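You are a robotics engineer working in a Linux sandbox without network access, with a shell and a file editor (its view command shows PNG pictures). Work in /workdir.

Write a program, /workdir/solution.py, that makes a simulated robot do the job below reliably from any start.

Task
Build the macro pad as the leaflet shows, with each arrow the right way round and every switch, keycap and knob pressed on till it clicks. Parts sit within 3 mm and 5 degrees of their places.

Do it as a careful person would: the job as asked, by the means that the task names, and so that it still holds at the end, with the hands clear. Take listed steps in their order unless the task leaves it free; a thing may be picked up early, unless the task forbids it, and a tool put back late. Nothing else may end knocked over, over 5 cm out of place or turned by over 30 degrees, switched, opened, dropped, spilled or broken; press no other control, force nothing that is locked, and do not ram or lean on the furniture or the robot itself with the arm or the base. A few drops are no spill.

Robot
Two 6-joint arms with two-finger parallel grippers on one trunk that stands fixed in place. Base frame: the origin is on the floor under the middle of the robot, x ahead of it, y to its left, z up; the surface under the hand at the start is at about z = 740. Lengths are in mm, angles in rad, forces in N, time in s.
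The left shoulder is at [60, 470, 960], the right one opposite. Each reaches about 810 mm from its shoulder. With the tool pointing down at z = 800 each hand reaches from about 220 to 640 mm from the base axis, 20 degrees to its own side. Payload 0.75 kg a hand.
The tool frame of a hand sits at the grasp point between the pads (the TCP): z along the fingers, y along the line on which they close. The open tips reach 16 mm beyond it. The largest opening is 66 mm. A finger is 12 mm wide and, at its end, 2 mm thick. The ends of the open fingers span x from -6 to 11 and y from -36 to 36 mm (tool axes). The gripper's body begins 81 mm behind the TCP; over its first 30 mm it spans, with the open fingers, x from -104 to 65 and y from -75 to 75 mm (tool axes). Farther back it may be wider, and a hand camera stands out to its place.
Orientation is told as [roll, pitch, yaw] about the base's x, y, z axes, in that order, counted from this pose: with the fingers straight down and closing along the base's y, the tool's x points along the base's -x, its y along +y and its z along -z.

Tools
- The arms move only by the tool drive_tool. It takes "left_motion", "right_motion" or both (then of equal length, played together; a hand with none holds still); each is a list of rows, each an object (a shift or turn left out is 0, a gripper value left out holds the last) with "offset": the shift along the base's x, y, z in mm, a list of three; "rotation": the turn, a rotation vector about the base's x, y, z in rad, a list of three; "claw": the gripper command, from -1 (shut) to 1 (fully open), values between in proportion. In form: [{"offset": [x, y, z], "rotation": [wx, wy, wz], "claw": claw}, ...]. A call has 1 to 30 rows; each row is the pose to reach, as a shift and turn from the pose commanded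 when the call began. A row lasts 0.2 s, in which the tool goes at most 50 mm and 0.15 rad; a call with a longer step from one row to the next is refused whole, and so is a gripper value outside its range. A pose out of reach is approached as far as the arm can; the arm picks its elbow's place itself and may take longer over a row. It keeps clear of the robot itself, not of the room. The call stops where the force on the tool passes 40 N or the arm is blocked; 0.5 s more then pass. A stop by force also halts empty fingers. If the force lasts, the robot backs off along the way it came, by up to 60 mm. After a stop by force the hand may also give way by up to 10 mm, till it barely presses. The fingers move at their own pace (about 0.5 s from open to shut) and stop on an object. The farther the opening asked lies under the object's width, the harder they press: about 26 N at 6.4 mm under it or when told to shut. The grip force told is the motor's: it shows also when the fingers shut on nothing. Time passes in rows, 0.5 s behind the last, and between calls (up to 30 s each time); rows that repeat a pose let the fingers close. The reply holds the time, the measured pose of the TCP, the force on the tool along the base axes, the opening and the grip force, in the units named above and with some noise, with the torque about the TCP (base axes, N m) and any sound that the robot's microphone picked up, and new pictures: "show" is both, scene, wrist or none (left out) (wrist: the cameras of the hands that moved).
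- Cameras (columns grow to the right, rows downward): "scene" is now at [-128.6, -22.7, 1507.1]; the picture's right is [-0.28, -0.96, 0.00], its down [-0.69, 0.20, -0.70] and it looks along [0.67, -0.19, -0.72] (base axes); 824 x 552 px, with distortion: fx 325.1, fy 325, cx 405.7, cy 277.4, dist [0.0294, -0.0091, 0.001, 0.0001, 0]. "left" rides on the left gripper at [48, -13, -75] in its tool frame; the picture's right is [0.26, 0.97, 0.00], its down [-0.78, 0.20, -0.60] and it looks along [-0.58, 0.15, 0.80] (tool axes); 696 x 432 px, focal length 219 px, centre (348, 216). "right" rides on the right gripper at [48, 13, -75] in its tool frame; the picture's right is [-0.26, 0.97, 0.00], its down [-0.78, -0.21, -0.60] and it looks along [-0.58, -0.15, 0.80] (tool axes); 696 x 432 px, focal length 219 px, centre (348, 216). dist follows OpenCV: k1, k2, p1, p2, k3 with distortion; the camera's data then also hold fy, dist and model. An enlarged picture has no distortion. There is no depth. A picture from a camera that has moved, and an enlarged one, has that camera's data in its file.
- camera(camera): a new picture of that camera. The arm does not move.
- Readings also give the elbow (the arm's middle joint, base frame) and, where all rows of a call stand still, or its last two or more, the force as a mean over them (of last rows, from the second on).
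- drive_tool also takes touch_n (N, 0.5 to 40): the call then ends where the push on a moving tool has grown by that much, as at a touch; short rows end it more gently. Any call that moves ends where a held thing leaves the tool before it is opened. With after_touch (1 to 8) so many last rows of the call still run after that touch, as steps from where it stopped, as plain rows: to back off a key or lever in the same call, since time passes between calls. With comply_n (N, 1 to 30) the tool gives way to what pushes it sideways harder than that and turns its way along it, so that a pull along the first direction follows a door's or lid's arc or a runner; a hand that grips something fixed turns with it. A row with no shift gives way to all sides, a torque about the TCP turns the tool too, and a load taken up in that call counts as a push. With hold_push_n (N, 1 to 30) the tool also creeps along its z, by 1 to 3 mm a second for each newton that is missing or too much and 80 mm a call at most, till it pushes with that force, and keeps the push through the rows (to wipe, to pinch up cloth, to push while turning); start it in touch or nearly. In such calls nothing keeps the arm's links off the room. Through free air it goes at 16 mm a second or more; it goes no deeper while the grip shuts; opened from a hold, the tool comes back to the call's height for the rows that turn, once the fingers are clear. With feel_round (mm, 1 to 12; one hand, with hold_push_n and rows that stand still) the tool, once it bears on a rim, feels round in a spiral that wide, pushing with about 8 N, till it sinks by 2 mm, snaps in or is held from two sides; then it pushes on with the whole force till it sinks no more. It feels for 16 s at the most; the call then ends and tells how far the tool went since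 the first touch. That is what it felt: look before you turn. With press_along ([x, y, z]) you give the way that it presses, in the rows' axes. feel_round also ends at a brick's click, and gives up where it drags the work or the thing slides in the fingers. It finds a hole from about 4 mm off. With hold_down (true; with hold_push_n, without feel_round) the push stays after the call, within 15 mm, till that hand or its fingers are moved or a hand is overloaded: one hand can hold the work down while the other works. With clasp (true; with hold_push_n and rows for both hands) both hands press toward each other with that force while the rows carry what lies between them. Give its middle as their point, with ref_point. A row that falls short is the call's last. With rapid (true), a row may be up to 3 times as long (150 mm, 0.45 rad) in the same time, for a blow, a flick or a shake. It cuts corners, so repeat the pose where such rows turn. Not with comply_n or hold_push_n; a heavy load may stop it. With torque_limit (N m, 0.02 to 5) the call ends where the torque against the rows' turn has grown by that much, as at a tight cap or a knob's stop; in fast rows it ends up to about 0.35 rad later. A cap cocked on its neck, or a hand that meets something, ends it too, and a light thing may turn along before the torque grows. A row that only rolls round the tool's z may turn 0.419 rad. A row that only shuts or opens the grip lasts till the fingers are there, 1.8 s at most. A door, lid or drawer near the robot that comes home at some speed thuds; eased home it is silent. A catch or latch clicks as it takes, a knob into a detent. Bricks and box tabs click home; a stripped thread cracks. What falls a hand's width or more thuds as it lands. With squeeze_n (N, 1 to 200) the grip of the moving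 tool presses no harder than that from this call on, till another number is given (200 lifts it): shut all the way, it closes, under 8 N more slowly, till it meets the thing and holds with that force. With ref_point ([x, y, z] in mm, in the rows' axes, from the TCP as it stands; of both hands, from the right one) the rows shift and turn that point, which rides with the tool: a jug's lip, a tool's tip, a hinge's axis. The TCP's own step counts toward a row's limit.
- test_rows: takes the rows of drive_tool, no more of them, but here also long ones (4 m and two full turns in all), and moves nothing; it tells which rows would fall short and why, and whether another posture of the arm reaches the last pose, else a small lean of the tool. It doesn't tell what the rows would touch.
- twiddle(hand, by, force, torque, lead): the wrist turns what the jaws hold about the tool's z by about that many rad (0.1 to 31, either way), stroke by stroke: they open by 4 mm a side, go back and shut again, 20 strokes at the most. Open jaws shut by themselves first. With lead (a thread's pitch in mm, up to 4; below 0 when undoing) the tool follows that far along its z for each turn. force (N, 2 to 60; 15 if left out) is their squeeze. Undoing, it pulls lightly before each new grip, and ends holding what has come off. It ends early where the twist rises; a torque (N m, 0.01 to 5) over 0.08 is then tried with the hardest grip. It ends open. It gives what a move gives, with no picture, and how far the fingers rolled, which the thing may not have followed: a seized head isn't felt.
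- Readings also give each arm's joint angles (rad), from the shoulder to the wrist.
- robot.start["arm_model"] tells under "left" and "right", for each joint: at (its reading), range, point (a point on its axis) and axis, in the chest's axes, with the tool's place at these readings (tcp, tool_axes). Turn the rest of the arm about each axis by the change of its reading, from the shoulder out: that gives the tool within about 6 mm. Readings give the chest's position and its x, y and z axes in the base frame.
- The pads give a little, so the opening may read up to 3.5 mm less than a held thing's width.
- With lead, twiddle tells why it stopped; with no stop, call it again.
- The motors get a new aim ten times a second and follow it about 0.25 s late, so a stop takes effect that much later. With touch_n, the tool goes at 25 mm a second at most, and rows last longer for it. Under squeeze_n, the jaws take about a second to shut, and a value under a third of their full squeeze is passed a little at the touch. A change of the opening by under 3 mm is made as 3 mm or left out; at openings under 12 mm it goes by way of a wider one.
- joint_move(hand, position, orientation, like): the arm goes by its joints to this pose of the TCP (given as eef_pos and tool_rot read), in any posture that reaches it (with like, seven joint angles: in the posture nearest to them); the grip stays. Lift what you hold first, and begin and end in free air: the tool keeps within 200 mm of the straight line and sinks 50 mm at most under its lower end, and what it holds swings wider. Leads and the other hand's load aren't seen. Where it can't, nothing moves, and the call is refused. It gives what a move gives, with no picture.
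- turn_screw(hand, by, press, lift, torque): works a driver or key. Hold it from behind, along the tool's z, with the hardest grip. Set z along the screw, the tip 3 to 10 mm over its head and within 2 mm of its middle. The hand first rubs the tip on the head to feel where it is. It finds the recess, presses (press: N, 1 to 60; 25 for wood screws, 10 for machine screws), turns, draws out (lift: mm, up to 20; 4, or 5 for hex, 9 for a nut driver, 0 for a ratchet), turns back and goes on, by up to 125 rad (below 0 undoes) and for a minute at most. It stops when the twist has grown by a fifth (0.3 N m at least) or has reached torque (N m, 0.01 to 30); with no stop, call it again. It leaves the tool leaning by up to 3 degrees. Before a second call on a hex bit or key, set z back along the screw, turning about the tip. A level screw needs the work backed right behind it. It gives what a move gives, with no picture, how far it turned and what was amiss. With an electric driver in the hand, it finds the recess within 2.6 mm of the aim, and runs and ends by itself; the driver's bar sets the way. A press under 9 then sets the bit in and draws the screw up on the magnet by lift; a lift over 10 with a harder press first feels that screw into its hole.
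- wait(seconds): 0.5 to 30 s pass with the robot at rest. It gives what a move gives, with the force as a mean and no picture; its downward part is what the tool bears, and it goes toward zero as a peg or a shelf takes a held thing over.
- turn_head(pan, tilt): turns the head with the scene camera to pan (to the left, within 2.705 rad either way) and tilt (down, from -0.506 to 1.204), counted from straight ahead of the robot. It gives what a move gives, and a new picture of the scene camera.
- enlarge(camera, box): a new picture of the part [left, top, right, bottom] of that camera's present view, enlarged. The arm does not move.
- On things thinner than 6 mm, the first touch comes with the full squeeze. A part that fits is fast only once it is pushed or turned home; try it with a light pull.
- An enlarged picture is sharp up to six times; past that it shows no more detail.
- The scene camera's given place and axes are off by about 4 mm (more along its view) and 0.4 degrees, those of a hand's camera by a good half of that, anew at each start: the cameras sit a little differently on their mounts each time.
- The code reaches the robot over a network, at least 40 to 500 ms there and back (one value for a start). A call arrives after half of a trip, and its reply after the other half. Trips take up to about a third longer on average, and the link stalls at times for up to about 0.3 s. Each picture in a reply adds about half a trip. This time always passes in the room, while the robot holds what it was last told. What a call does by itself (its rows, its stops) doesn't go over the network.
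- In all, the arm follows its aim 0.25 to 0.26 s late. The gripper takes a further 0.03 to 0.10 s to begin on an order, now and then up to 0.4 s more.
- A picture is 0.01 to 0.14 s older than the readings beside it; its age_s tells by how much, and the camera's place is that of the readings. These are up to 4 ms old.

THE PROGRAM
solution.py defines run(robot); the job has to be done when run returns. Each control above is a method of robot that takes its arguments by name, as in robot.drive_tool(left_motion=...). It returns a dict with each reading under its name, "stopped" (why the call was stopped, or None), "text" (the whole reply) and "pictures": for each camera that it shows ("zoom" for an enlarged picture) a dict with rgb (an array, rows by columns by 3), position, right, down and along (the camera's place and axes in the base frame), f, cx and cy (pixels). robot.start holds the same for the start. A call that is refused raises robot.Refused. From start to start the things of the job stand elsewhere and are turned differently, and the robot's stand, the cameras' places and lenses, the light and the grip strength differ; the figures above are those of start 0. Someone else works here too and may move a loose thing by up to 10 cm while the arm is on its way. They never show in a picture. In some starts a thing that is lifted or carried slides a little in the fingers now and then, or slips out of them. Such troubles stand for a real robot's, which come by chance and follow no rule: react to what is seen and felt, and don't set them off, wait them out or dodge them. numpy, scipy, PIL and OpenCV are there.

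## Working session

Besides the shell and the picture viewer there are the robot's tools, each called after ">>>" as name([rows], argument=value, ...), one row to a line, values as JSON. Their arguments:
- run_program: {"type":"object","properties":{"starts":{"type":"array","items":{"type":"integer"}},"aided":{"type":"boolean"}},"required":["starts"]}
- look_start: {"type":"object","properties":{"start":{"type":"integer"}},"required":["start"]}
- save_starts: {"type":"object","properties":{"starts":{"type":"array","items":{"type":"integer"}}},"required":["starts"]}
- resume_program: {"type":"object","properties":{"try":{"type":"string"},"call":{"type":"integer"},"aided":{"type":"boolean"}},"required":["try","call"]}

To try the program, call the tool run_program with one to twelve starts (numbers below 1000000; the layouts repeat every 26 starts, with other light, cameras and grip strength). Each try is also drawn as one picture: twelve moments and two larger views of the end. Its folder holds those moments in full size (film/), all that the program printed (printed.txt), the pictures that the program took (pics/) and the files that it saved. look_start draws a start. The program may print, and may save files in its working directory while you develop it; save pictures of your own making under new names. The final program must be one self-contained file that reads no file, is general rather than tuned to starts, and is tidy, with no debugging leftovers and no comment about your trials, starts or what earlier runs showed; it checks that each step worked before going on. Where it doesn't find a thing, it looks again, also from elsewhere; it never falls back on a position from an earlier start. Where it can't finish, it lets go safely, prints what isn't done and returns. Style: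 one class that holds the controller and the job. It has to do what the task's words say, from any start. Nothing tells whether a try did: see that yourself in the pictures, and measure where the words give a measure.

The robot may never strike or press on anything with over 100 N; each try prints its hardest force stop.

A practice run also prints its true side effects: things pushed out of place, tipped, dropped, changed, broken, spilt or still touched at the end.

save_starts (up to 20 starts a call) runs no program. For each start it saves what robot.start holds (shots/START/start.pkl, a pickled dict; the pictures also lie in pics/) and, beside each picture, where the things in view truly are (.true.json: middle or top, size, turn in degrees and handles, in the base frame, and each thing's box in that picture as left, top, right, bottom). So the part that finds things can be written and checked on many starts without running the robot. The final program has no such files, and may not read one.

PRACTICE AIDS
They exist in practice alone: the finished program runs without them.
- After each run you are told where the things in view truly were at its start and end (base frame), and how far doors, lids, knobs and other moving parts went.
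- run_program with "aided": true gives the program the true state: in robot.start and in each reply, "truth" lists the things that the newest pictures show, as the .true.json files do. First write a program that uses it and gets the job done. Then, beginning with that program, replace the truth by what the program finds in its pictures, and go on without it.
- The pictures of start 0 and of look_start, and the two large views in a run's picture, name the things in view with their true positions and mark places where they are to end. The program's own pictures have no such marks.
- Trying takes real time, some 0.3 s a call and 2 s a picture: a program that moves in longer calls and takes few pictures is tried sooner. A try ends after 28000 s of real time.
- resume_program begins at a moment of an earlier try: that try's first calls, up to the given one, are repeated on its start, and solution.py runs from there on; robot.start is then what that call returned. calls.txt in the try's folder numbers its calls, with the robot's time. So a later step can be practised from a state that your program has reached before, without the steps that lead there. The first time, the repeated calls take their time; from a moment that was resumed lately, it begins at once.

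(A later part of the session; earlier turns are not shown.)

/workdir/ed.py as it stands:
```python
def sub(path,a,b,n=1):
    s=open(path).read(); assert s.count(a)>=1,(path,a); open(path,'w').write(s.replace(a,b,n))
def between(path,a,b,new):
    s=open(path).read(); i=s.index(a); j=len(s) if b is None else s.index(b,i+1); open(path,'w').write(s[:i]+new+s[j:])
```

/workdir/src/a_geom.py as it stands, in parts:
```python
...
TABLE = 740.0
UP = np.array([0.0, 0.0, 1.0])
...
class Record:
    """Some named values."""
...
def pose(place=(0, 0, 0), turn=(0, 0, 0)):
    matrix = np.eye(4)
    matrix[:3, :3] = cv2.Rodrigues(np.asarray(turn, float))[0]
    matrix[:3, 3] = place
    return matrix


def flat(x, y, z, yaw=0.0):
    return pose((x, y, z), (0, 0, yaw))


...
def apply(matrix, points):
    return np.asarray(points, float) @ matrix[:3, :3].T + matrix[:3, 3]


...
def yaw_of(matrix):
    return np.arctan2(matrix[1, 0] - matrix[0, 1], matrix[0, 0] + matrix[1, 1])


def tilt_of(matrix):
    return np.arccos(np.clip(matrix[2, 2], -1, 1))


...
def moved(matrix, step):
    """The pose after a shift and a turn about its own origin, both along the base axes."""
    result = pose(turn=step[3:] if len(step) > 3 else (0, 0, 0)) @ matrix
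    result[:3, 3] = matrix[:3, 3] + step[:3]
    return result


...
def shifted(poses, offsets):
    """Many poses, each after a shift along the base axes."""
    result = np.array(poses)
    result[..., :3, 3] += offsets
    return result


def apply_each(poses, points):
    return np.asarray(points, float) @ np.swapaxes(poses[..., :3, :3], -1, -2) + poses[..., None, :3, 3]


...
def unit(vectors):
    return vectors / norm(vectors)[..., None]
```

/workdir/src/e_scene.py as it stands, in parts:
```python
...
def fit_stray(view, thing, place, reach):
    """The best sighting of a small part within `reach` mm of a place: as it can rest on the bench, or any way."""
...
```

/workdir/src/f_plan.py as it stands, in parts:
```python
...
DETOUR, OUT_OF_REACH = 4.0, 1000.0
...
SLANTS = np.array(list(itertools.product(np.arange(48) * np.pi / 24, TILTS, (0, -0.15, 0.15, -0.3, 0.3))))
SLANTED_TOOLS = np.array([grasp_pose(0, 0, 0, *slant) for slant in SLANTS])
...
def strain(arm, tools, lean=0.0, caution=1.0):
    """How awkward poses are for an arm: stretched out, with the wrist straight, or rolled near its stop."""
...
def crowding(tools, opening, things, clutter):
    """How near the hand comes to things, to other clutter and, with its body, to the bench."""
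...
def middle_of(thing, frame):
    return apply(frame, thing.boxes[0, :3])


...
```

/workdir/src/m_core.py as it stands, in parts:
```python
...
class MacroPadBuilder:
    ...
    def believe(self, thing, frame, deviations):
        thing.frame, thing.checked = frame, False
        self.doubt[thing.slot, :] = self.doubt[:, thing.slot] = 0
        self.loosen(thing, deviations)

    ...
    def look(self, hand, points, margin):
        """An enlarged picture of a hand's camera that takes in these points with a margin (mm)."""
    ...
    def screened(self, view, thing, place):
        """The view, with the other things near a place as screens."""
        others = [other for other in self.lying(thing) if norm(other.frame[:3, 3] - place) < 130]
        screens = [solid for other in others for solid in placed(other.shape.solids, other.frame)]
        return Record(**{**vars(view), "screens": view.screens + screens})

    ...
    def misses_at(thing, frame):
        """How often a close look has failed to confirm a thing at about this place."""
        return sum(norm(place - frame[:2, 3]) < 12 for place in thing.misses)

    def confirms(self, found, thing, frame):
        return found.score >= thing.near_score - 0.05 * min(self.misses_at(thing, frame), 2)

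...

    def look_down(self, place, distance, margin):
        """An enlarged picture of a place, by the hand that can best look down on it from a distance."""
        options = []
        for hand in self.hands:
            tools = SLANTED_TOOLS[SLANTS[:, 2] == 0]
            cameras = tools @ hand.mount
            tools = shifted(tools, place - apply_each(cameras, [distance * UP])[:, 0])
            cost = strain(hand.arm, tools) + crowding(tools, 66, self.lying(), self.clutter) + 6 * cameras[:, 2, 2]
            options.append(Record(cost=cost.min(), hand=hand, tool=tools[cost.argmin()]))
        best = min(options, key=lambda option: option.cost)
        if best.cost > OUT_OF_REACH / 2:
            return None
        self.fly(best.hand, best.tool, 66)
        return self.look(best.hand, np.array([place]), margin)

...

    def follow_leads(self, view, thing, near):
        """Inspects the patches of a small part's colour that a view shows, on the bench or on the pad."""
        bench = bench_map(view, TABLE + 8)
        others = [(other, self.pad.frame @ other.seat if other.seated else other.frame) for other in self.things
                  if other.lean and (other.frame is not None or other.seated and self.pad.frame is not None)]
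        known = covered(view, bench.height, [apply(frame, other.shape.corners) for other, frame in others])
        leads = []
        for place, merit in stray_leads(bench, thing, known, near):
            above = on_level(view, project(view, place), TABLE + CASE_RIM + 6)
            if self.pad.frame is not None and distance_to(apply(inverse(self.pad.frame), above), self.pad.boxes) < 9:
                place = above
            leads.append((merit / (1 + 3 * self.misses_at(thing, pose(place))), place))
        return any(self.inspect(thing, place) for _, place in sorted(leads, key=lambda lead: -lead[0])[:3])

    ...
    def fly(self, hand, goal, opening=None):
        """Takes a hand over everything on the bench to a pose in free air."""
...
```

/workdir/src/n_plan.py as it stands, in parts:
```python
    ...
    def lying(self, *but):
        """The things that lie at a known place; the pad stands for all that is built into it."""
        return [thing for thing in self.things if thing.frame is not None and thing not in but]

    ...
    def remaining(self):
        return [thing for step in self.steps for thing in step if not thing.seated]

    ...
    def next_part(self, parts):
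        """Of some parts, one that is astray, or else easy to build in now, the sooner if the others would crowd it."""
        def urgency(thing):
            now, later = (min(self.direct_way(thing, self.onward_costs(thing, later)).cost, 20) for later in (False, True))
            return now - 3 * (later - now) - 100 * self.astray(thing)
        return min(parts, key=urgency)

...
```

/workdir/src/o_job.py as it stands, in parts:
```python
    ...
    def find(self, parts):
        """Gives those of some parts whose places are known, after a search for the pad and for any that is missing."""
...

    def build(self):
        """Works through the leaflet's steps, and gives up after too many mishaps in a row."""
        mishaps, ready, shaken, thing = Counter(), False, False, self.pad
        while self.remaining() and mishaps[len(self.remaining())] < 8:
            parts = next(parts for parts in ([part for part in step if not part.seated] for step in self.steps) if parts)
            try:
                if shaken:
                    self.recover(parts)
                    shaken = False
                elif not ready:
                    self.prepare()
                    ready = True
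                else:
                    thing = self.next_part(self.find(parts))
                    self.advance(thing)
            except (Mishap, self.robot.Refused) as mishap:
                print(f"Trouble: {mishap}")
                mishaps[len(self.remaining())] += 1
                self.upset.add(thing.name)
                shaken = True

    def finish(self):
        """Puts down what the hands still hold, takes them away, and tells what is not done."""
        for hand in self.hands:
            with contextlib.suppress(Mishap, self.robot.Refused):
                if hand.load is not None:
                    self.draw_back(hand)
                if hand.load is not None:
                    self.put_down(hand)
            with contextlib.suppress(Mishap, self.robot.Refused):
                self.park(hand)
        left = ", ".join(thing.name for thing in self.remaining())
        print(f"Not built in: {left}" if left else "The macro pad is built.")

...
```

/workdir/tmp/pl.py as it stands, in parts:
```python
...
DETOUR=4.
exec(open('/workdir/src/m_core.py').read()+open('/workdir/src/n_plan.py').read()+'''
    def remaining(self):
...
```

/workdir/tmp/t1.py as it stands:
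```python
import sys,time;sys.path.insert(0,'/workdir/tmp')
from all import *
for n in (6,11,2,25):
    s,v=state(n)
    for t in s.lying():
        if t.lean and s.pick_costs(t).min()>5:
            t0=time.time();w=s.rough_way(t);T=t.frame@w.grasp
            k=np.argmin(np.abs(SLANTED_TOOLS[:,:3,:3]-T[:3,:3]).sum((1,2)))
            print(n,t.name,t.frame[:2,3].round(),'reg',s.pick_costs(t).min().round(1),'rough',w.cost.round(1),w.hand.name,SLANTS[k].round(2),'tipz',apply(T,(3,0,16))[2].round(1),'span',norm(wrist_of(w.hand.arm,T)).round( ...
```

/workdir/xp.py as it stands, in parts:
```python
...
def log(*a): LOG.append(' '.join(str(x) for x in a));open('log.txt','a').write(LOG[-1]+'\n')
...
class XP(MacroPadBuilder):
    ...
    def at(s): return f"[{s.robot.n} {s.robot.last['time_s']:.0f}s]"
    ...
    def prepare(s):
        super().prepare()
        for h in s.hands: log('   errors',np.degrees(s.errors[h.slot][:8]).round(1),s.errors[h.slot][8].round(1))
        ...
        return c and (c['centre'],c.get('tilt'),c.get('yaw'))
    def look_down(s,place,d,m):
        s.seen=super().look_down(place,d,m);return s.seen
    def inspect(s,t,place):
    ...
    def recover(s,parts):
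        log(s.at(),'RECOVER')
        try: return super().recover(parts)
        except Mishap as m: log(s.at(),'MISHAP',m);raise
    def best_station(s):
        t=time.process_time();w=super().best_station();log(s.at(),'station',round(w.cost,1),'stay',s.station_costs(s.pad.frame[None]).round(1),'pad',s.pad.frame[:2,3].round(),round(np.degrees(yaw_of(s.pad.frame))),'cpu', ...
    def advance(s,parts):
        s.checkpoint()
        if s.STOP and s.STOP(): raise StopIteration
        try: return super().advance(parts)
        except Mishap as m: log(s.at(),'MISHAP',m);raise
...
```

```bash
cd /workdir && cat > tmp/p3.py <<'EOF'
import sys;sys.path.insert(0,'/workdir')
from ed import *
between('src/m_core.py','    def look_down(self, place','    def follow_leads(','''    def look_down(self, place, distance, margin, ways=(-UP,)):
        """An enlarged picture of a place, by the hand that can best look at it from a distance along one of some ways."""
        options = []
        for hand in self.hands:
            tools = SLANTED_TOOLS[SLANTS[:, 2] == 0]
            cameras = tools @ hand.mount
            tools = shifted(tools, place - apply_each(cameras, [distance * UP])[:, 0])
            cost = strain(hand.arm, tools) + crowding(tools, 66, self.lying(), self.clutter) \\
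                - 12 * np.max(ways @ cameras[:, :3, 2].T, 0)
            options.append(Record(cost=cost.min(), hand=hand, tool=tools[cost.argmin()]))
        best = min(options, key=lambda option: option.cost)
        if best.cost > OUT_OF_REACH / 2:
            return None
        self.fly(best.hand, best.tool, 66)
        return self.look(best.hand, np.array([place]), margin)

    def spot(self, thing, place, ways):
        """A close look for a small part at a place; what lies only just above the bench is taken to touch it."""
        view = self.look_down(place, 165, 30, ways)
        found = view and fit_stray(self.screened(view, thing, place), thing, place, 20)
        if not found or found.count < 80 or not self.confirms(found, thing, pose(place)) or found.frame[2, 3] > TABLE + 60:
            return None
        sight = unit(found.frame[:3, 3] - view.frame[:3, 3])
        height = apply(found.frame, thing.shape.corners)[:, 2].min() - TABLE
        if height < 7:
            found.frame = moved(found.frame, -height * sight / sight[2])
        return found

    def inspect(self, thing, place):
        """Finds out how a small part lies at a place, if it is there. From above, its two ends look much alike."""
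        thing.frame = None
        found = self.spot(thing, place, [-UP])
        if found and abs(found.frame[2, 2]) < 0.4:
            ways = unit(np.outer((1, -1), found.frame[:3, 2]) - UP)
            found = self.spot(thing, middle_of(thing, found.frame), ways) or found
        if not found:
            thing.misses.append(place[:2])
        elif found.frame[2, 3] < TABLE + 3 and tilt_of(found.frame) < 0.25:
            self.believe(thing, flat(*found.frame[:2, 3], TABLE, yaw_of(found.frame)), [2, 2, 0.2, 0.002, 0.002, 0.1])
        else:
            self.believe(thing, found.frame, [2, 2, 0.4, 0.04, 0.04, 0.08] if found.resting else [2, 2, 1.5, 0.08, 0.08, 0.08])
        thing.checked = bool(found)
        return thing.checked

''')
sub('src/m_core.py','''        return found.score >= thing.near_score - 0.05 * min(self.misses_at(thing, frame), 2)''',
'''        doubts = self.misses_at(thing, frame) + 1.5 * (tilt_of(frame) > 0.5)
        return found.score >= thing.near_score - 0.05 * min(doubts, 2)''')
between('src/o_job.py','    def build(self):','    def finish(self):','''    def build(self):
        """Works through the leaflet's steps, and gives up after too much effort without progress."""
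        efforts, ready, shaken, thing = Counter(), False, False, self.pad
        while self.remaining() and efforts[len(self.remaining())] < 60:
            parts = next(parts for parts in ([part for part in step if not part.seated] for step in self.steps) if parts)
            efforts[len(self.remaining())] += 1
            try:
                if shaken:
                    self.recover(parts)
                    shaken = False
                elif not ready:
                    self.prepare()
                    ready = True
                else:
                    thing = self.next_part(self.find(parts))
                    self.advance(thing)
            except (Mishap, self.robot.Refused, ValueError, cv2.error) as mishap:
                print(f"Trouble: {mishap}")
                efforts[len(self.remaining())] += 3
                self.upset.add(thing.name)
                shaken = True

''')
sub('xp.py','''    def look_down(s,place,d,m):
        s.seen=super().look_down(place,d,m);return s.seen''','''    def look_down(s,*a):
        s.seen=super().look_down(*a);return s.seen''')
sub('xp.py','''        except Mishap as m: log(s.at(),'MISHAP',m);raise
def run''','''        except Mishap as m: log(s.at(),'MISHAP',m);raise
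        except (ValueError,cv2.error):
            import traceback;log(traceback.format_exc());raise
def run''')
EOF
python3 tmp/p3.py && ./mk.sh && time python3 tmp/t1.py
```

```text
6 silver [ 655. -106.] reg 30.3 rough 32.0 right [ 0.   -0.75  0.  ] tipz 751.4 span 583.0 w 19.0 0.1
11 red [578. -57.] reg 5.4 rough 8.5 right [ 0.79 -0.45 -0.15] tipz 745.9 span 572.0 w 19.5 0.2
11 yellow [621. -42.] reg 11.7 rough 10.7 right [ 0.   -0.75  0.15] tipz 746.9 span 580.0 w 19.4 0.1
11 silver [ 569. -121.] reg 9.4 rough 13.1 right [ 6.02 -0.75 -0.15] tipz 746.9 span 566.0 w 20.5 0.4
2 silver [626. -22.] reg 7.7 rough 10.4 right [ 0.92 -0.75  0.  ] tipz 745.9 span 586.0 w 19.0 0.1
25 red [598. -15.] reg 7.7 rough 10.2 right [ 0.13 -0.75  0.15] tipz 746.9 span 573.0 w 19.1 0.1
25 yellow [610. -61.] reg 9.7 rough 9.4 right [ 0.52 -0.6  -0.15] tipz 746.5 span 576.0 w 19.3 0.1
real	0m20.729s
user	0m26.439s
sys	0m0.188s
```

>>> run_program(starts=[54,58,60,63,64,65,77,55], aided=true)

```text
start 54: the program ran to its end; ended at 947 s after 397 calls; force stops 0; side effects: none; picture: runs/039_start54/film.png
truly, at the start (base frame, mm): macro pad case middle [535.0, 79.0, 750.0], turned -145.0 degrees; keypad circuit board middle [349.0, 139.0, 760.0], turned 133.0 degrees; switch plate middle [299.0, -68.0, 756.0], turned -94.0 degrees; key switch middle [408.0, 239.0, 748.0], turned -100.0 degrees; red keycap middle [568.0, -49.0, 746.0], turned -71.0 degrees; key switch middle [403.0, 147.0, 748.0], turned -104.0 degrees; orange keycap middle [396.0, 18.0, 746.0], turned -6.0 degrees; key switch middle [471.0, 219.0, 748.0], turned -97.0 degrees; yellow keycap middle [423.0, -195.0, 746.0], turned 60.0 degrees; key switch middle [458.0, 187.0,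 748.0], turned -83.0 degrees; green keycap middle [479.0, -155.0, 746.0], turned 178.0 degrees; key switch middle [572.0, 242.0, 748.0], turned -61.0 degrees; blue keycap middle [570.0, -101.0, 746.0], turned -7.0 degrees; key switch middle [533.0, 228.0, 748.0], turned -100.0 degrees; purple keycap middle [466.0, -54.0, 746.0], turned -58.0 degrees; gold knob middle [586.0, 199.0, 748.0], turned -165.0 degrees
truly, at the end (base frame, mm): macro pad case middle [381.0, 8.0, 750.0], turned -83.0 degrees; keypad circuit board middle [383.0, 7.0, 761.0], turned -83.0 degrees; switch plate middle [383.0, 7.0, 756.0], turned -83.0 degrees; key switch middle [370.0, 2.0, 762.0], turned -83.0 degrees; red keycap middle [391.0, 55.0, 769.0], turned 7.0 degrees; key switch middle [364.0, 51.0, 762.0], turned -170.0 degrees; orange keycap middle [394.0, 30.0, 769.0], turned -82.0 degrees; key switch middle [394.0, 30.0, 762.0], turned -174.0 degrees; yellow keycap middle [397.0, 5.0, 769.0], turned -173.0 degrees; key switch middle [391.0, 55.0, 762.0], turned -172.0 degrees; green keycap middle [364.0, 51.0, 769.0], turned -83.0 degrees; key switch middle [397.0, 5.0, 762.0], turned -83.0 degrees; blue keycap middle [367.0, 27.0, 769.0], turned -84.0 degrees; key switch middle [367.0, 27.0, 762.0], turned -171.0 degrees; purple keycap middle [370.0, 2.0, 769.0], turned -84.0 degrees; gold knob middle [402.0, -31.0, 769.0], turned -159.0 degrees
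The macro pad is built.
B+P+s+s+s+s+s+s+c+c+c+c+c+c+k+k+ real 1500

start 58: the program ran to its end; ended at 858 s after 414 calls; force stops 0; side effects: none; picture: runs/039_start58/film.png
truly, at the start (base frame, mm): macro pad case middle [474.0, 110.0, 750.0], turned 139.0 degrees; keypad circuit board middle [333.0, 302.0, 761.0], turned -162.0 degrees; switch plate middle [337.0, -58.0, 756.0], turned -90.0 degrees; red keycap middle [528.0, -35.0, 746.0], turned 158.0 degrees; key switch middle [392.0, 219.0, 748.0], turned -61.0 degrees; orange keycap middle [472.0, -24.0, 746.0], turned -103.0 degrees; key switch middle [400.0, 329.0, 748.0], turned -61.0 degrees; yellow keycap middle [586.0, -42.0, 746.0], turned -135.0 degrees; key switch middle [467.0, 213.0, 748.0], turned -108.0 degrees; green keycap middle [342.0, 34.0, 746.0], turned -69.0 degrees; key switch middle [585.0, 195.0, 748.0], turned -109.0 degrees; blue keycap middle [472.0, -64.0, 746.0], turned 86.0 degrees; key switch middle [584.0, 156.0, 748.0], turned -82.0 degrees; purple keycap middle [419.0, -103.0, 746.0], turned -77.0 degrees; gold knob middle [474.0, 307.0, 748.0], turned 146.0 degrees; silver knob middle [655.0, -104.0, 748.0], turned -54.0 degrees
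truly, at the end (base frame, mm): macro pad case middle [334.0, 48.0, 750.0], turned 8.0 degrees; keypad circuit board middle [334.0, 50.0, 761.0], turned 8.0 degrees; switch plate middle [334.0, 51.0, 756.0], turned 8.0 degrees; key switch middle [287.0, 57.0, 762.0], turned -79.0 degrees; red keycap middle [287.0, 57.0, 769.0], turned 97.0 degrees; key switch middle [336.0, 64.0, 762.0], turned -172.0 degrees; orange keycap middle [311.0, 61.0, 769.0], turned 8.0 degrees; key switch middle [290.0, 31.0, 762.0], turned -80.0 degrees; yellow keycap middle [336.0, 64.0, 769.0], turned -173.0 degrees; key switch middle [340.0, 38.0, 762.0], turned -171.0 degrees; green keycap middle [290.0, 31.0, 769.0], turned 8.0 degrees; key switch middle [315.0, 34.0, 762.0], turned -79.0 degrees; blue keycap middle [315.0, 34.0, 769.0], turned 7.0 degrees; key switch middle [311.0, 61.0, 762.0], turned 98.0 degrees; purple keycap middle [340.0, 38.0, 769.0], turned 8.0 degrees; gold knob middle [372.0, 69.0, 769.0], turned 109.0 degrees
The macro pad is built.
B+P+s+s+s+s+s+s+c+c+c+c+c+c+k-!k+ real 1361

start 60: the program ran to its end; ended at 1081 s after 472 calls; force stops 0; side effects: none; picture: runs/039_start60/film.png
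truly, at the start (base frame, mm): macro pad case middle [509.0, 13.0, 750.0], turned -56.0 degrees; keypad circuit board middle [336.0, 199.0, 760.0], turned 179.0 degrees; switch plate middle [318.0, -128.0, 756.0], turned -112.0 degrees; key switch middle [321.0, 185.0, 748.0], turned -49.0 degrees; red keycap middle [623.0, -69.0, 746.0], turned 158.0 degrees; key switch middle [367.0, 14.0, 748.0], turned -67.0 degrees; orange keycap middle [456.0, -107.0, 746.0], turned 65.0 degrees; key switch middle [394.0, 55.0, 748.0], turned -68.0 degrees; yellow keycap middle [468.0, -159.0, 746.0], turned -23.0 degrees; key switch middle [445.0, 137.0, 748.0], turned -58.0 degrees; green keycap middle [418.0, -151.0, 746.0], turned -120.0 degrees; key switch middle [428.0, 180.0, 748.0], turned -57.0 degrees; blue keycap middle [525.0, -96.0, 746.0], turned 48.0 degrees; key switch middle [610.0, 25.0, 748.0], turned -58.0 degrees; purple keycap middle [412.0, -245.0, 746.0], turned 139.0 degrees; gold knob middle [600.0, 147.0, 748.0], turned 149.0 degrees
truly, at the end (base frame, mm): macro pad case middle [407.0, 0.0, 750.0], turned 28.0 degrees; keypad circuit board middle [406.0, 3.0, 761.0], turned 28.0 degrees; switch plate middle [406.0, 3.0, 756.0], turned 28.0 degrees; key switch middle [416.0, -7.0, 762.0], turned -152.0 degrees; red keycap middle [359.0, -7.0, 769.0], turned -153.0 degrees; key switch middle [359.0, -7.0, 762.0], turned -64.0 degrees; orange keycap middle [381.0, 5.0, 769.0], turned 28.0 degrees; key switch middle [381.0, 5.0, 762.0], turned -62.0 degrees; yellow keycap middle [403.0, 17.0, 769.0], turned -62.0 degrees; key switch middle [403.0, 17.0, 762.0], turned -62.0 degrees; green keycap middle [372.0, -31.0, 769.0], turned 28.0 degrees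; key switch middle [394.0, -19.0, 762.0], turned -151.0 degrees; blue keycap middle [394.0, -19.0, 769.0], turned 27.0 degrees; key switch middle [372.0, -31.0, 762.0], turned -153.0 degrees; purple keycap middle [416.0, -7.0, 769.0], turned 29.0 degrees; gold knob middle [435.0, 33.0, 769.0], turned 67.0 degrees
Trouble: the case is not where it was
Trouble: the fingers have missed the board
The macro pad is built.
B+P+s+s+s+s+s+s+c+c+c+c+c+c+k+k+ real 1668

start 63: the program ran to its end; ended at 1014 s after 496 calls; force stops 0; side effects: none; picture: runs/039_start63/film.png
truly, at the start (base frame, mm): macro pad case middle [507.0, 66.0, 750.0], turned 62.0 degrees; keypad circuit board middle [350.0, 201.0, 764.0], turned 8.0 degrees; switch plate middle [333.0, -49.0, 756.0], turned -73.0 degrees; key switch middle [406.0, 241.0, 748.0], turned -100.0 degrees; red keycap middle [578.0, -55.0, 746.0], turned 49.0 degrees; orange keycap middle [413.0, 5.0, 746.0], turned 155.0 degrees; key switch middle [567.0, 233.0, 748.0], turned -127.0 degrees; yellow keycap middle [620.0, -40.0, 746.0], turned -83.0 degrees; key switch middle [398.0, 131.0, 748.0], turned -85.0 degrees; green keycap middle [332.0, 56.0, 746.0], turned -123.0 degrees; key switch middle [480.0, 232.0, 748.0], turned -114.0 degrees; blue keycap middle [443.0, -41.0, 746.0], turned -61.0 degrees; key switch middle [469.0, 281.0, 748.0], turned -72.0 degrees; purple keycap middle [428.0, -141.0, 746.0], turned -64.0 degrees; gold knob middle [625.0, 136.0, 748.0], turned 77.0 degrees; silver knob middle [569.0, -120.0, 748.0], turned -111.0 degrees
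truly, at the end (base frame, mm): macro pad case middle [455.0, 107.0, 750.0], turned 51.0 degrees; keypad circuit board middle [454.0, 109.0, 761.0], turned 51.0 degrees; switch plate middle [454.0, 109.0, 756.0], turned 51.0 degrees; key switch middle [435.0, 65.0, 762.0], turned -39.0 degrees; red keycap middle [414.0, 82.0, 769.0], turned 50.0 degrees; orange keycap middle [430.0, 101.0, 769.0], turned 50.0 degrees; key switch middle [446.0, 121.0, 762.0], turned -129.0 degrees; yellow keycap middle [446.0, 121.0, 769.0], turned -129.0 degrees; key switch middle [430.0, 101.0, 762.0], turned -37.0 degrees; green keycap middle [435.0, 65.0, 769.0], turned 51.0 degrees; key switch middle [467.0, 104.0, 762.0], turned -131.0 degrees; blue keycap middle [451.0, 84.0, 769.0], turned 51.0 degrees; key switch middle [414.0, 82.0, 762.0], turned -127.0 degrees; purple keycap middle [467.0, 104.0, 769.0], turned 51.0 degrees; gold knob middle [468.0, 149.0, 769.0], turned -3.0 degrees; silver knob middle [489.0, 132.0, 769.0], turned -161.0 degrees
Trouble: the case is not where it was
Trouble: the case is not where it was
The macro pad is built.
B+P+s+s+s+s+s+s+c+c+c+c+c+c+k+k+ real 1617

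start 64: the program ran to its end; ended at 891 s after 448 calls; force stops 0; side effects: none; picture: runs/039_start64/film.png
truly, at the start (base frame, mm): macro pad case middle [535.0, 1.0, 750.0], turned -170.0 degrees; keypad circuit board middle [414.0, 39.0, 749.0], turned 91.0 degrees; switch plate middle [306.0, -40.0, 756.0], turned -93.0 degrees; key switch middle [349.0, 262.0, 748.0], turned -74.0 degrees; red keycap middle [538.0, -97.0, 746.0], turned -98.0 degrees; key switch middle [451.0, 95.0, 748.0], turned -93.0 degrees; orange keycap middle [424.0, -92.0, 746.0], turned 130.0 degrees; key switch middle [451.0, 136.0, 748.0], turned -69.0 degrees; yellow keycap middle [609.0, -119.0, 746.0], turned 37.0 degrees; key switch middle [610.0, 171.0, 748.0], turned -56.0 degrees; green keycap middle [466.0, -92.0, 746.0], turned 124.0 degrees; key switch middle [446.0, 265.0, 748.0], turned -116.0 degrees; blue keycap middle [369.0, -81.0, 746.0], turned -116.0 degrees; key switch middle [487.0, 130.0, 748.0], turned -122.0 degrees; purple keycap middle [387.0, -118.0, 746.0], turned 88.0 degrees; gold knob middle [624.0, 241.0, 748.0], turned -22.0 degrees
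truly, at the end (base frame, mm): macro pad case middle [386.0, 34.0, 750.0], turned -53.0 degrees; keypad circuit board middle [389.0, 36.0, 761.0], turned -53.0 degrees; switch plate middle [389.0, 36.0, 756.0], turned -53.0 degrees; key switch middle [372.0, 81.0, 762.0], turned -52.0 degrees; red keycap middle [372.0, 81.0, 769.0], turned -55.0 degrees; key switch middle [350.0, 64.0, 762.0], turned -141.0 degrees; orange keycap middle [387.0, 61.0, 769.0], turned -54.0 degrees; yellow keycap middle [402.0, 41.0, 769.0], turned 37.0 degrees; key switch middle [387.0, 61.0, 762.0], turned 37.0 degrees; green keycap middle [350.0, 64.0, 769.0], turned -53.0 degrees; key switch middle [380.0, 24.0, 762.0], turned 128.0 degrees; blue keycap middle [365.0, 44.0, 769.0], turned -54.0 degrees; key switch middle [365.0, 44.0, 762.0], turned -142.0 degrees; purple keycap middle [380.0, 24.0, 769.0], turned -54.0 degrees; gold knob middle [423.0, 12.0, 769.0], turned -110.0 degrees; silver knob middle [402.0, -4.0, 769.0], turned -13.0 degrees
Trouble: the seat of the purple is out of reach
The macro pad is built.
B+P+s+s+s+s+s+s+c+c+c-c+c+c+c+k+k+ real 1480

start 65: the program ran to its end; ended at 825 s after 400 calls; force stops 0; side effects: none; picture: runs/039_start65/film.png
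truly, at the start (base frame, mm): macro pad case middle [551.0, -79.0, 750.0], turned 107.0 degrees; keypad circuit board middle [381.0, 76.0, 759.0], turned 177.0 degrees; switch plate middle [318.0, -137.0, 756.0], turned -89.0 degrees; key switch middle [414.0, 112.0, 748.0], turned -84.0 degrees; red keycap middle [598.0, -198.0, 746.0], turned -97.0 degrees; orange keycap middle [435.0, -94.0, 746.0], turned -43.0 degrees; key switch middle [462.0, -46.0, 748.0], turned -113.0 degrees; yellow keycap middle [476.0, -266.0, 746.0], turned -91.0 degrees; key switch middle [482.0, 31.0, 748.0], turned -112.0 degrees; green keycap middle [405.0, -186.0, 746.0], turned 92.0 degrees; key switch middle [394.0, 6.0, 748.0], turned -73.0 degrees; blue keycap middle [375.0, -221.0, 746.0], turned -86.0 degrees; key switch middle [560.0, 49.0, 748.0], turned -124.0 degrees; purple keycap middle [434.0, -135.0, 746.0], turned 142.0 degrees; gold knob middle [602.0, 100.0, 748.0], turned 115.0 degrees; silver knob middle [604.0, -263.0, 748.0], turned -90.0 degrees
truly, at the end (base frame, mm): macro pad case middle [483.0, -174.0, 750.0], turned 64.0 degrees; keypad circuit board middle [481.0, -173.0, 761.0], turned 64.0 degrees; switch plate middle [481.0, -173.0, 756.0], turned 64.0 degrees; key switch middle [460.0, -186.0, 762.0], turned 154.0 degrees; red keycap middle [449.0, -208.0, 769.0], turned 153.0 degrees; key switch middle [449.0, -208.0, 762.0], turned -25.0 degrees; orange keycap middle [460.0, -186.0, 769.0], turned 64.0 degrees; key switch middle [473.0, -220.0, 762.0], turned -115.0 degrees; yellow keycap middle [471.0, -163.0, 769.0], turned -116.0 degrees; key switch middle [484.0, -198.0, 762.0], turned 153.0 degrees; green keycap middle [473.0,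 -220.0, 769.0], turned 64.0 degrees; key switch middle [471.0, -163.0, 762.0], turned -26.0 degrees; blue keycap middle [484.0, -198.0, 769.0], turned 64.0 degrees; key switch middle [495.0, -175.0, 762.0], turned 154.0 degrees; purple keycap middle [495.0, -175.0, 769.0], turned 64.0 degrees; gold knob middle [487.0, -131.0, 769.0], turned 20.0 degrees
The macro pad is built.
B+P+s+s+s+s+s+s+c+c+c+c+c+c+k+k+ real 1289

start 77: the program ran to its end; ended at 984 s after 458 calls; force stops 0; side effects: none; picture: runs/039_start77/film.png
truly, at the start (base frame, mm): macro pad case middle [460.0, 67.0, 750.0], turned -80.0 degrees; keypad circuit board middle [352.0, 258.0, 759.0], turned -74.0 degrees; switch plate middle [324.0, 17.0, 756.0], turned -89.0 degrees; key switch middle [491.0, 321.0, 748.0], turned -126.0 degrees; red keycap middle [599.0, -14.0, 746.0], turned -79.0 degrees; orange keycap middle [454.0, -50.0, 746.0], turned -76.0 degrees; key switch middle [583.0, 193.0, 748.0], turned -113.0 degrees; yellow keycap middle [611.0, -61.0, 746.0], turned 108.0 degrees; key switch middle [552.0, 133.0, 748.0], turned -75.0 degrees; green keycap middle [396.0, -69.0, 746.0], turned 38.0 degrees; key switch middle [459.0, 219.0, 748.0], turned -87.0 degrees; blue keycap middle [496.0, -107.0, 746.0], turned -176.0 degrees; key switch middle [495.0, 273.0, 748.0], turned -99.0 degrees; purple keycap middle [418.0, -131.0, 746.0], turned 128.0 degrees; gold knob middle [639.0, 197.0, 748.0], turned -64.0 degrees; silver knob middle [592.0, 62.0, 748.0], turned -51.0 degrees
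truly, at the end (base frame, mm): macro pad case middle [401.0, 49.0, 750.0], turned -74.0 degrees; keypad circuit board middle [403.0, 49.0, 761.0], turned -75.0 degrees; switch plate middle [404.0, 49.0, 756.0], turned -74.0 degrees; key switch middle [385.0, 66.0, 762.0], turned -163.0 degrees; red keycap middle [404.0, 97.0, 769.0], turned 105.0 degrees; key switch middle [392.0, 42.0, 762.0], turned 106.0 degrees; orange keycap middle [411.0, 73.0, 769.0], turned -74.0 degrees; key switch middle [411.0, 73.0, 762.0], turned -75.0 degrees; yellow keycap middle [418.0, 49.0, 769.0], turned -162.0 degrees; key switch middle [404.0, 97.0, 762.0], turned 16.0 degrees; green keycap middle [378.0, 90.0, 769.0], turned -75.0 degrees; key switch middle [418.0, 49.0, 762.0], turned -165.0 degrees; blue keycap middle [385.0, 66.0, 769.0], turned -75.0 degrees; key switch middle [378.0, 90.0, 762.0], turned -165.0 degrees; purple keycap middle [392.0, 42.0, 769.0], turned -73.0 degrees; gold knob middle [427.0, 14.0, 769.0], turned -17.0 degrees
The macro pad is built.
B-B-B+P+s+s+s+s+s+s+c+c+c+c+c+c+k+k+ real 1468

start 55: the program ran to its end; ended at 1232 s after 615 calls; force stops 0; side effects: none; picture: runs/039_start55/film.png
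truly, at the start (base frame, mm): macro pad case middle [451.0, -55.0, 750.0], turned 2.0 degrees; keypad circuit board middle [492.0, 64.0, 765.0], turned 92.0 degrees; switch plate middle [327.0, -243.0, 756.0], turned -101.0 degrees; key switch middle [416.0, 123.0, 748.0], turned -60.0 degrees; red keycap middle [416.0, -219.0, 746.0], turned -33.0 degrees; key switch middle [405.0, 42.0, 748.0], turned -57.0 degrees; orange keycap middle [622.0, -237.0, 746.0], turned 37.0 degrees; key switch middle [470.0, 85.0, 748.0], turned -90.0 degrees; yellow keycap middle [569.0, -237.0, 746.0], turned 39.0 degrees; key switch middle [470.0, 35.0, 748.0], turned -90.0 degrees; green keycap middle [557.0, -138.0, 746.0], turned 64.0 degrees; blue keycap middle [495.0, -317.0, 746.0], turned -57.0 degrees; purple keycap middle [405.0, -261.0, 746.0], turned -74.0 degrees; gold knob middle [558.0, 107.0, 748.0], turned 108.0 degrees; silver knob middle [474.0, -191.0, 748.0], turned -56.0 degrees; board rest middle [330.0, -15.0, 747.0], turned -90.0 degrees
truly, at the end (base frame, mm): macro pad case middle [445.0, -57.0, 750.0], turned -1.0 degrees; keypad circuit board middle [444.0, -77.0, 770.0], turned -38.0 degrees; switch plate middle [444.0, -77.0, 765.0], turned -38.0 degrees; key switch middle [419.0, -75.0, 771.0], turned 141.0 degrees; red keycap middle [416.0, -38.0, 778.0], turned -129.0 degrees; key switch middle [438.0, -90.0, 771.0], turned -129.0 degrees; orange keycap middle [436.0, -53.0, 778.0], turned -39.0 degrees; key switch middle [399.0, -59.0, 771.0], turned 141.0 degrees; yellow keycap middle [455.0, -69.0, 778.0], turned -39.0 degrees; key switch middle [416.0, -38.0, 771.0], turned -129.0 degrees; green keycap middle [399.0, -59.0, 778.0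], turned -39.0 degrees; blue keycap middle [419.0, -75.0, 778.0], turned -40.0 degrees; purple keycap middle [438.0, -90.0, 778.0], turned -39.0 degrees; gold knob middle [558.0, 107.0, 748.0], turned 108.0 degrees; silver knob middle [466.0, -113.0, 779.0], turned -64.0 degrees; green plug middle [297.0, -394.0, 748.0], turned 90.0 degrees
Trouble: the hand does not get to its place
Trouble: the silver is not where it was
Trouble: the silver is not where it was
Trouble: the silver has slipped out
Trouble: the silver is not where it was
Trouble: the fingers have missed the silver
Trouble: the fingers have missed the silver
Trouble: the fingers have missed the silver
Trouble: the fingers have missed the silver
Trouble: the silver is not where it was
Trouble: the fingers have missed the silver
Trouble: stopped in row 11 (right hand): the held thing left the tool; the commanded pose is now the measured one
Not built in: gold, silver
B-B-B+P+s+s+s+s+s+s+c+c+c+c+c+c+k- real 1825
```

```bash
cd /workdir && grep -n "take silver" runs/039_start55/log.txt | head -3; awk '/take silver/{c++} c>=1' runs/039_start55/log.txt | head -75 | cut -c1-200
```

```text
455:[342 686s] take silver right  tool tilt 0.15 lean 0.0 cost 2.2 at [ 474. -192.  740.] 1 tilt 0 stop None
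495:[382 761s] take silver left ROUGH tool tilt 0.42 lean 0.28 cost 22.6 at [443. -35. 761.] 96 tilt 42 stop None
510:[404 809s] take silver right ROUGH tool tilt 0.54 lean -0.27 cost 21.0 at [490. -35. 759.] 96 tilt 35 stop None
[342 686s] take silver right  tool tilt 0.15 lean 0.0 cost 2.2 at [ 474. -192.  740.] 1 tilt 0 stop None
      drv 343 [-0.8  0.2 -0.3 -0.   0.1  0. ] F [1.4 1.1 0.5] o 37.1
     fit 344 192 0.48 330 [ 0.7 -0.1  0.5  0.  -0.1 -0.8] sd [2.4 2.3 0.7 0.3 0.3 6.6]
      drv 345 [-1.3 -0.6 -0.3 -0.1 -0.1 -0.1] F [0.2 0.1 1. ] o 37.1
      drv 346 [-0.3  0.7  0.2  0.   0.   0.1] F [-2.  -2.   1.3] o 37.1
      drv 347 [ 1.   0.8 -0.   0.  -0.1 -0.2] F [-2.3 -1.8  1.1] o 17.8
      drv 348 [-0.6  0.9 -0.4 -0.2  0.2 -0.1] F [-0.1  1.   0.6] o 17.8
     fit 349 192 0.53 261 [ 0.2  0.3 -0.2  0.4  0.  -0. ] sd [0.8 0.8 0.5 1.4 1.3 0.9]
     fit 349 192 0.53 254 [ 0.2  0.3 -0.5 -0.9  0.8 -3.9] sd [2.4 2.5 3.  8.4 8.2 5.7]
    load [-0.3  0.1  0.3 -0.3 -0.2  0. ]  
     fit 350 1410 0.6 1374 [-0.3  0.1  0.1  0.1  0.2 -0.2] sd [2.3 2.3 0.7 0.2 0.2 1.2]
[350 700s] feel silver span 561 q [ 0.77  0.95  0.98  0.01  1.06 -0.04] tilt 0.15 ()
      rel 351 [ -2.9  -1.5  14.1   6.2 -16.3   0. ] F [ 0.5 -0.3  1.3] o 17.8
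      rel 352 [ -3.5  -1.1  12.1   5.8 -16.    0.4] F [-0.9 -0.2  0.8] o 17.8
      rel 353 [ -3.1  -3.1  11.    6.  -15.7   0.2] F [-1.9 -2.   0.8] o 17.8
      rel 354 [ -3.8  -2.9   8.5   6.1 -15.4  -0. ] F [-2.5 -2.1  6.5] o 17.9
      rel 355 [  1.2   0.1   8.3   6.1 -15.8  -0.1] F [-2.5 -3.   1.2] o 17.8
      rel 356 [-0.6 -0.5  4.4  0.1  0.2 -0. ] F [-2.6 -3.9  0.2] o 17.8
      rel 357 [-0.5 -0.6  0.3  0.2 -0.1 -0. ] F [0.2 1.  4.5] o 17.8
      rel 358 [ 0.1 -0.2 -0.8  0.5 -0.2 -0.1] F [ 2.   1.  12.3] o 17.8
      rel 359 [-2.6 -1.8 -6.9  0.2  0.2 -0.2] F [ 1.2  0.8 13.7] o 16.8
[359 721s] pressed silver False
      drv 360 [-0.2  0.8  3.1  0.3 -0.  -0.3] F [ 0.3  1.3 -2.8] o 16.8
      drv 361 [ 1.2  2.9  6.8  1.  -0.4 -0.2] F [ 4.5  4.1 -1.1] o 21.8
      drv 362 [-0.9  0.8  3.4  0.5  0.1 -0.1] F [ 0.5  0.2 -2.4] o 21.8
      drv 363 [-0.2  1.4  4.8  0.6  0.  -0.1] F [ 1.6  0.9 -1.6] o 0.0
      drv 364 [-1.7  0.6  2.5  0.4  0.1 -0.1] F [1.  1.  2.6] o 0.0
      drv 365 [-1.9 -1.2 -1.7 -0.   0.  -0.2] F [-0.4 -0.2  0.5] o 0.0
      drv 366 [-4.2 -2.6 -6.3 -0.7  0.9  0.3] F [-3.7 -2.7 -0.2] o 0.0
[366 732s] MISHAP the hand does not get to its place
[366 732s] RECOVER
      drv 367 [ 0.  -0.8 -2.4 -0.4  0.3  0.1] F [ 1.3  0.1 -2.1] o 0.0
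      drv 369 [-0.2 -2.2  1.8  0.2 -0.1 -0.2] F [2.1 0.5 1.2] o 0.0
   adopt case 1 [(0.64, 439.0, -45.0)]
   adopt gold 1 [(0.75, 559.0, 106.0), (np.float32(0.14), 700.0, -462.0)]
   adopt silver 1 [(0.43, 594.0, 438.0), (0.42, 594.0, 378.0)]
[376 740s] survey missing ['silver']
      drv 378 [ 0.7  0.8 -1.3 -0.2  0.1 -0. ] F [0.4 1.3 0.5] o 65.9
      drv 381 [-0.3 -0.1 -1.7 -0.2  0.4 -0.1] F [-0.5 -0.7  1.3] o 65.9
[382 761s] inspect silver [471. -31. 767.] True ([443.0, -30.0, 766.0], 42) true ([479.0, -57.0, 770.0], 0, -21.0)
[382 761s] take silver left ROUGH tool tilt 0.42 lean 0.28 cost 22.6 at [443. -35. 761.] 96 tilt 42 stop None
      drv 384 [ 0.4  0.4  2.8  0.1 -0.4  0.2] F [1.4 0.  1.2] o 65.9
      drv 386 [-1.1 -0.4  0.6 -0.1 -0.  -0.2] F [ 0.9 -0.5  1.2] o 36.0
     fit 387 192 0.26 189 [ 2.3 -1.9 -1.1  0.4 -3.2  2.4] sd [3.1 3.1 1.6 4.6 4.6 5.7]
[387 777s] MISHAP the silver is not where it was
[387 777s] RECOVER
      drv 388 [ 1.3 -0.6  0.9  0.1  0.1  0.2] F [ 0.3  0.6 -2. ] o 36.0
      drv 391 [ 0.  -1.2  0.6  0.   0.   0. ] F [ 2.4 -1.7  0.3] o 36.0
   adopt case 1 [(0.65, 439.0, -46.0)]
   adopt gold 1 [(0.74, 559.0, 106.0), (np.float32(0.17), 700.0, -464.0)]
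   adopt silver 1 [(0.42, 594.0, 439.0), (0.41, 594.0, 378.0)]
[398 788s] survey missing ['silver']
      drv 400 [ 0.4 -1.2 -2.9 -0.3  0.1  0.1] F [-1.2 -0.9  1.7] o 65.9
      drv 403 [-0.5 -1.2 -0.3 -0.2  0.4 -0.2] F [-0.4 -0.6  0.2] o 65.9
[404 809s] inspect silver [471. -31. 767.] True ([490.0, -30.0, 765.0], 35) true ([479.0, -57.0, 770.0], 0, -21.0)
[404 809s] take silver right ROUGH tool tilt 0.54 lean -0.27 cost 21.0 at [490. -35. 759.] 96 tilt 35 stop None
      drv 405 [-1.3 -1.  -1.1 -0.   0.2  0.3] F [-1.4 -0.5  0.4] o 31.9
     fit 406 192 0.17 261 [-11.   -0.6  -2.   -5.4  -8.4   9.2] sd [3.2 3.1 1.6 4.6 4.6 5.7]
[406 816s] MISHAP the silver is not where it was
[406 816s] RECOVER
      drv 407 [ 2.4  1.2  0.3 -0.2 -0.3  0.1] F [ 0.3  0.3 -2.2] o 31.9
      drv 409 [-0.4 -3.2  1.6 -0.2 -0.4  0.4] F [ 2.6 -0.3  1. ] o 31.9
   adopt case 1 [(0.65, 439.0, -46.0)]
   adopt gold 1 [(0.74, 559.0, 106.0), (np.float32(0.15), 699.0, -464.0)]
   adopt silver 1 [(0.41, 594.0, 439.0), (0.41, 594.0, 378.0)]
[416 825s] survey missing ['silver']
      drv 418 [-0.1  1.2  0.2  0.  -0.1  0. ] F [0.  1.1 1.5] o 65.9
      drv 421 [-0.4 -1.3 -1.7 -0.2 -0.1  0. ] F [-0.4 -0.5  1.5] o 65.9
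[422 846s] inspect silver [471. -31. 767.] True ([443.0, -30.0, 766.0], 41) true ([479.0, -57.0, 770.0], 0, -21.0)
[422 846s] take silver left ROUGH tool tilt 0.33 lean 0.29 cost 22.3 at [444. -35. 760.] 97 tilt 41 stop None
      drv 424 [ 1.1 -0.1  1.5  0.2 -0.2 -0. ] F [1.7 0.3 0.3] o 65.9
      drv 426 [-1.3  2.6 -4.6  0.5  0.4 -0.3] F [-2.4  3.1  1.6] o 36.0
     fit 427 192 0.27 223 [ 0.6 -2.7  0.1 -2.  -0.5 -3.4] sd [3.1 3.1 1.6 4.6 4.6 5.7]
      drv 428 [ 1.5 -0.4  2.  -0.  -0.2 -0.1] F [ 1.5 -0.6  0.4] o 36.0
      drv 429 [ 0.9 -0.4  0.6  0.1 -0.1  0.1] F [0.6 0.9 1.6] o 36.0
```

```bash
cd /workdir && for n in 60 63 64 77; do echo == $n; grep -B7 -A1 "MISHAP" runs/039_start$n/log.txt | cut -c1-190 | head -24; done
```

```text
== 60
      drv 45 [-0.1  0.3  0.6  0.1  0.   0.1] F [-1.5  1.7  6.8] o 12.0
      drv 46 [-0.9  0.9  0.1  0.3  0.2  0. ] F [ 1.5 -1.3  2. ] o 12.0
      drv 47 [-0.9  0.8  0.1  0.2  0.2  0. ] F [ 0.7 -1.3 -0.3] o 16.9
      drv 48 [-0.5  0.9  1.1  0.1 -0.1  0.2] F [ 0.7 -1.1 -1.8] o 16.9
[48 110s] take case left  tool tilt 0.45 lean -0.0 cost 64.8 at [514.  15. 739.] -56 tilt 0 stop (array([414.,   6.]), 30)
      drv 49 [ 0.3  0.6  0.1  0.1 -0.1 -0.1] F [-0.7 -0.9  1.2] o 25.0
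     fit 50 86 0.11 630 [ 3.1 13.7 -2.7  0.3 -0.   0.2] sd [2.8 3.1 1.4 0.3 0.4 1.2]
[50 113s] MISHAP the case is not where it was
[50 113s] RECOVER
--
      drv 61 [-0.   0.4 -1.4  0.2  0.2  0.3] F [ 0.1 -0.6  0.7] o 25.0
     fit 62 112 0.73 371 [ 0.2  1.1  1.5  0.9 -0.1  0.3] sd [3.8 2.8 5.6 2.4 2.4 1.2]
      drv 63 [ 0.1 -0.6  0.4 -0.  -0.1 -0.1] F [-2.8  1.6  1.5] o 25.0
      drv 64 [ 2.1  0.2  0.  -0.  -0.1  0.1] F [-1.8  0.9  0.6] o 25.0
      drv 65 [-0.7 -0.3 -0.4 -0.  -0.1 -0. ] F [-0.2  0.9  1.7] o 25.0
      drv 66 [-0.5 -0.4 -1.2 -0.   0.  -0. ] F [-2.8  2.2  1. ] o 10.7
      drv 67 [ 0.2 -0.6 -1.3 -0.  -0.2  0. ] F [-0.6  0.7  0.6] o 23.7
[67 148s] MISHAP the fingers have missed the board
[67 148s] RECOVER
== 63
      drv 30 [-1.7  0.1 -0.9  0.2  0.2 -0.2] F [0.1 0.3 0.8] o 24.1
      drv 31 [-1.6 -0.1 -1.   0.1  0.3  0.1] F [ 0.5 -0.7  2.5] o 4.4
      rel 32 [-0.6 63.2 41.   0.3  0.1 -0. ] F [-0.3  0.6  0.4] o 4.4
     fit 33 112 0.73 525 [ 1.  -0.6 -0.4 -0.  -0.6  0.3] sd [1.1 0.6 0.9 1.1 1.6 0.9]
     fit 33 112 0.73 524 [ 1.  -0.7 -0.4 -0.1 -0.6  0.3] sd [ 5.3  2.   4.4  5.8 10.2  5.7]
    load [-1.1 -0.1  0.5 -0.3 -0.5 -0.2]  
     fit 34 86 0.0 0 [0. 0. 0. 0. 0. 0.] sd [2.3 2.3 1.  0.3 0.3 1.2]
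[34 63s] MISHAP the case is not where it was
[34 63s] RECOVER
--
   adopt silver 1 [(0.49, 567.0, -120.0), (np.float32(0.28), 555.0, 231.0)]
[44 72s] survey missing []
      rel 45 [-0.2 63.8 40.   0.1 -0.1 -0.1] F [-0.7  0.7  0.6] o 4.4
     fit 46 112 0.72 533 [ 0.9 -0.6 -0.2 -0.1 -0.5  0.3] sd [1.1 0.6 0.9 1.1 1.6 0.9]
     fit 46 112 0.72 534 [ 1.  -0.6 -0.2 -0.1 -0.5  0.3] sd [ 5.3  2.1  4.4  5.8 10.2  5.7]
    load [-1.1 -0.1  0.3 -0.2 -0.5 -0.3]  
     fit 47 86 0.0 0 [0. 0. 0. 0. 0. 0.] sd [2.4 2.3 1.  0.3 0.3 1.2]
[47 82s] MISHAP the case is not where it was
[47 82s] RECOVER
== 64
    load [-2.9 -0.6 -1.9  1.9 -5.8  0.2] SLID 
     fit 301 1096 0.54 1697 [-0.1  0.4 -0.  -0.  -0.1  0.1] sd [2.3 2.3 0.7 0.3 0.3 1.2]
      drv 302 [ 0.1 -0.3 -0.6  0.   0.2 -0.2] F [-0.6  0.2  0.4] o 16.9
     fit 303 71 0.45 196 [-0.2 -0.2  0.3 -0.  -0.6 -0.1] sd [0.8 0.7 0.5 1.3 1.5 0.9]
     fit 303 71 0.74 207 [  0.1   0.5   1.5  12.6 -14.8   0.5] sd [2.5 2.  3.1 7.3 9.2 5.7]
    load [ -0.7   0.4  -1.4  -1.1 -19.4  -1. ] SLID 
     fit 304 1096 0.54 1561 [-0.3 -0.1  0.3  0.1  0.   0.1] sd [2.3 2.3 0.7 0.3 0.3 1.2]
[304 596s] MISHAP the seat of the purple is out of reach
[304 596s] RECOVER
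== 77
```

```bash
cd /workdir && sed -n '349,369p' runs/039_start55/calls.txt | cut -c1-330; grep -c . runs/039_start55/calls.txt; ls runs/039_start55 | grep -v "fit_\|ck_\|scene_\|insp_"; ls runs/039_start55 | grep ck_ | tail -12
```

```text
349 700.0 s enlarge
350 700.4 s enlarge
351 704.0 s drive_tool
352 706.1 s drive_tool
353 708.1 s drive_tool
354 710.2 s drive_tool
355 713.9 s drive_tool
356 716.3 s drive_tool
357 718.0 s drive_tool
358 719.4 s drive_tool
359 720.9 s drive_tool
360 721.9 s drive_tool
361 723.4 s drive_tool
362 724.8 s drive_tool
363 726.2 s drive_tool
364 728.3 s drive_tool
365 730.4 s drive_tool
366 732.4 s drive_tool
367 734.0 s drive_tool
368 734.9 s joint_move
369 739.2 s drive_tool
615
calls.txt
film
film.png
fits.jsonl
log.txt
pics
printed.txt
solution.py
truth.jsonl
ck_0404.ck
ck_0422.ck
ck_0445.ck
ck_0461.ck
ck_0484.ck
ck_0506.ck
ck_0529.ck
ck_0533.ck
ck_0559.ck
ck_0577.ck
ck_0579.ck
ck_0603.ck
```

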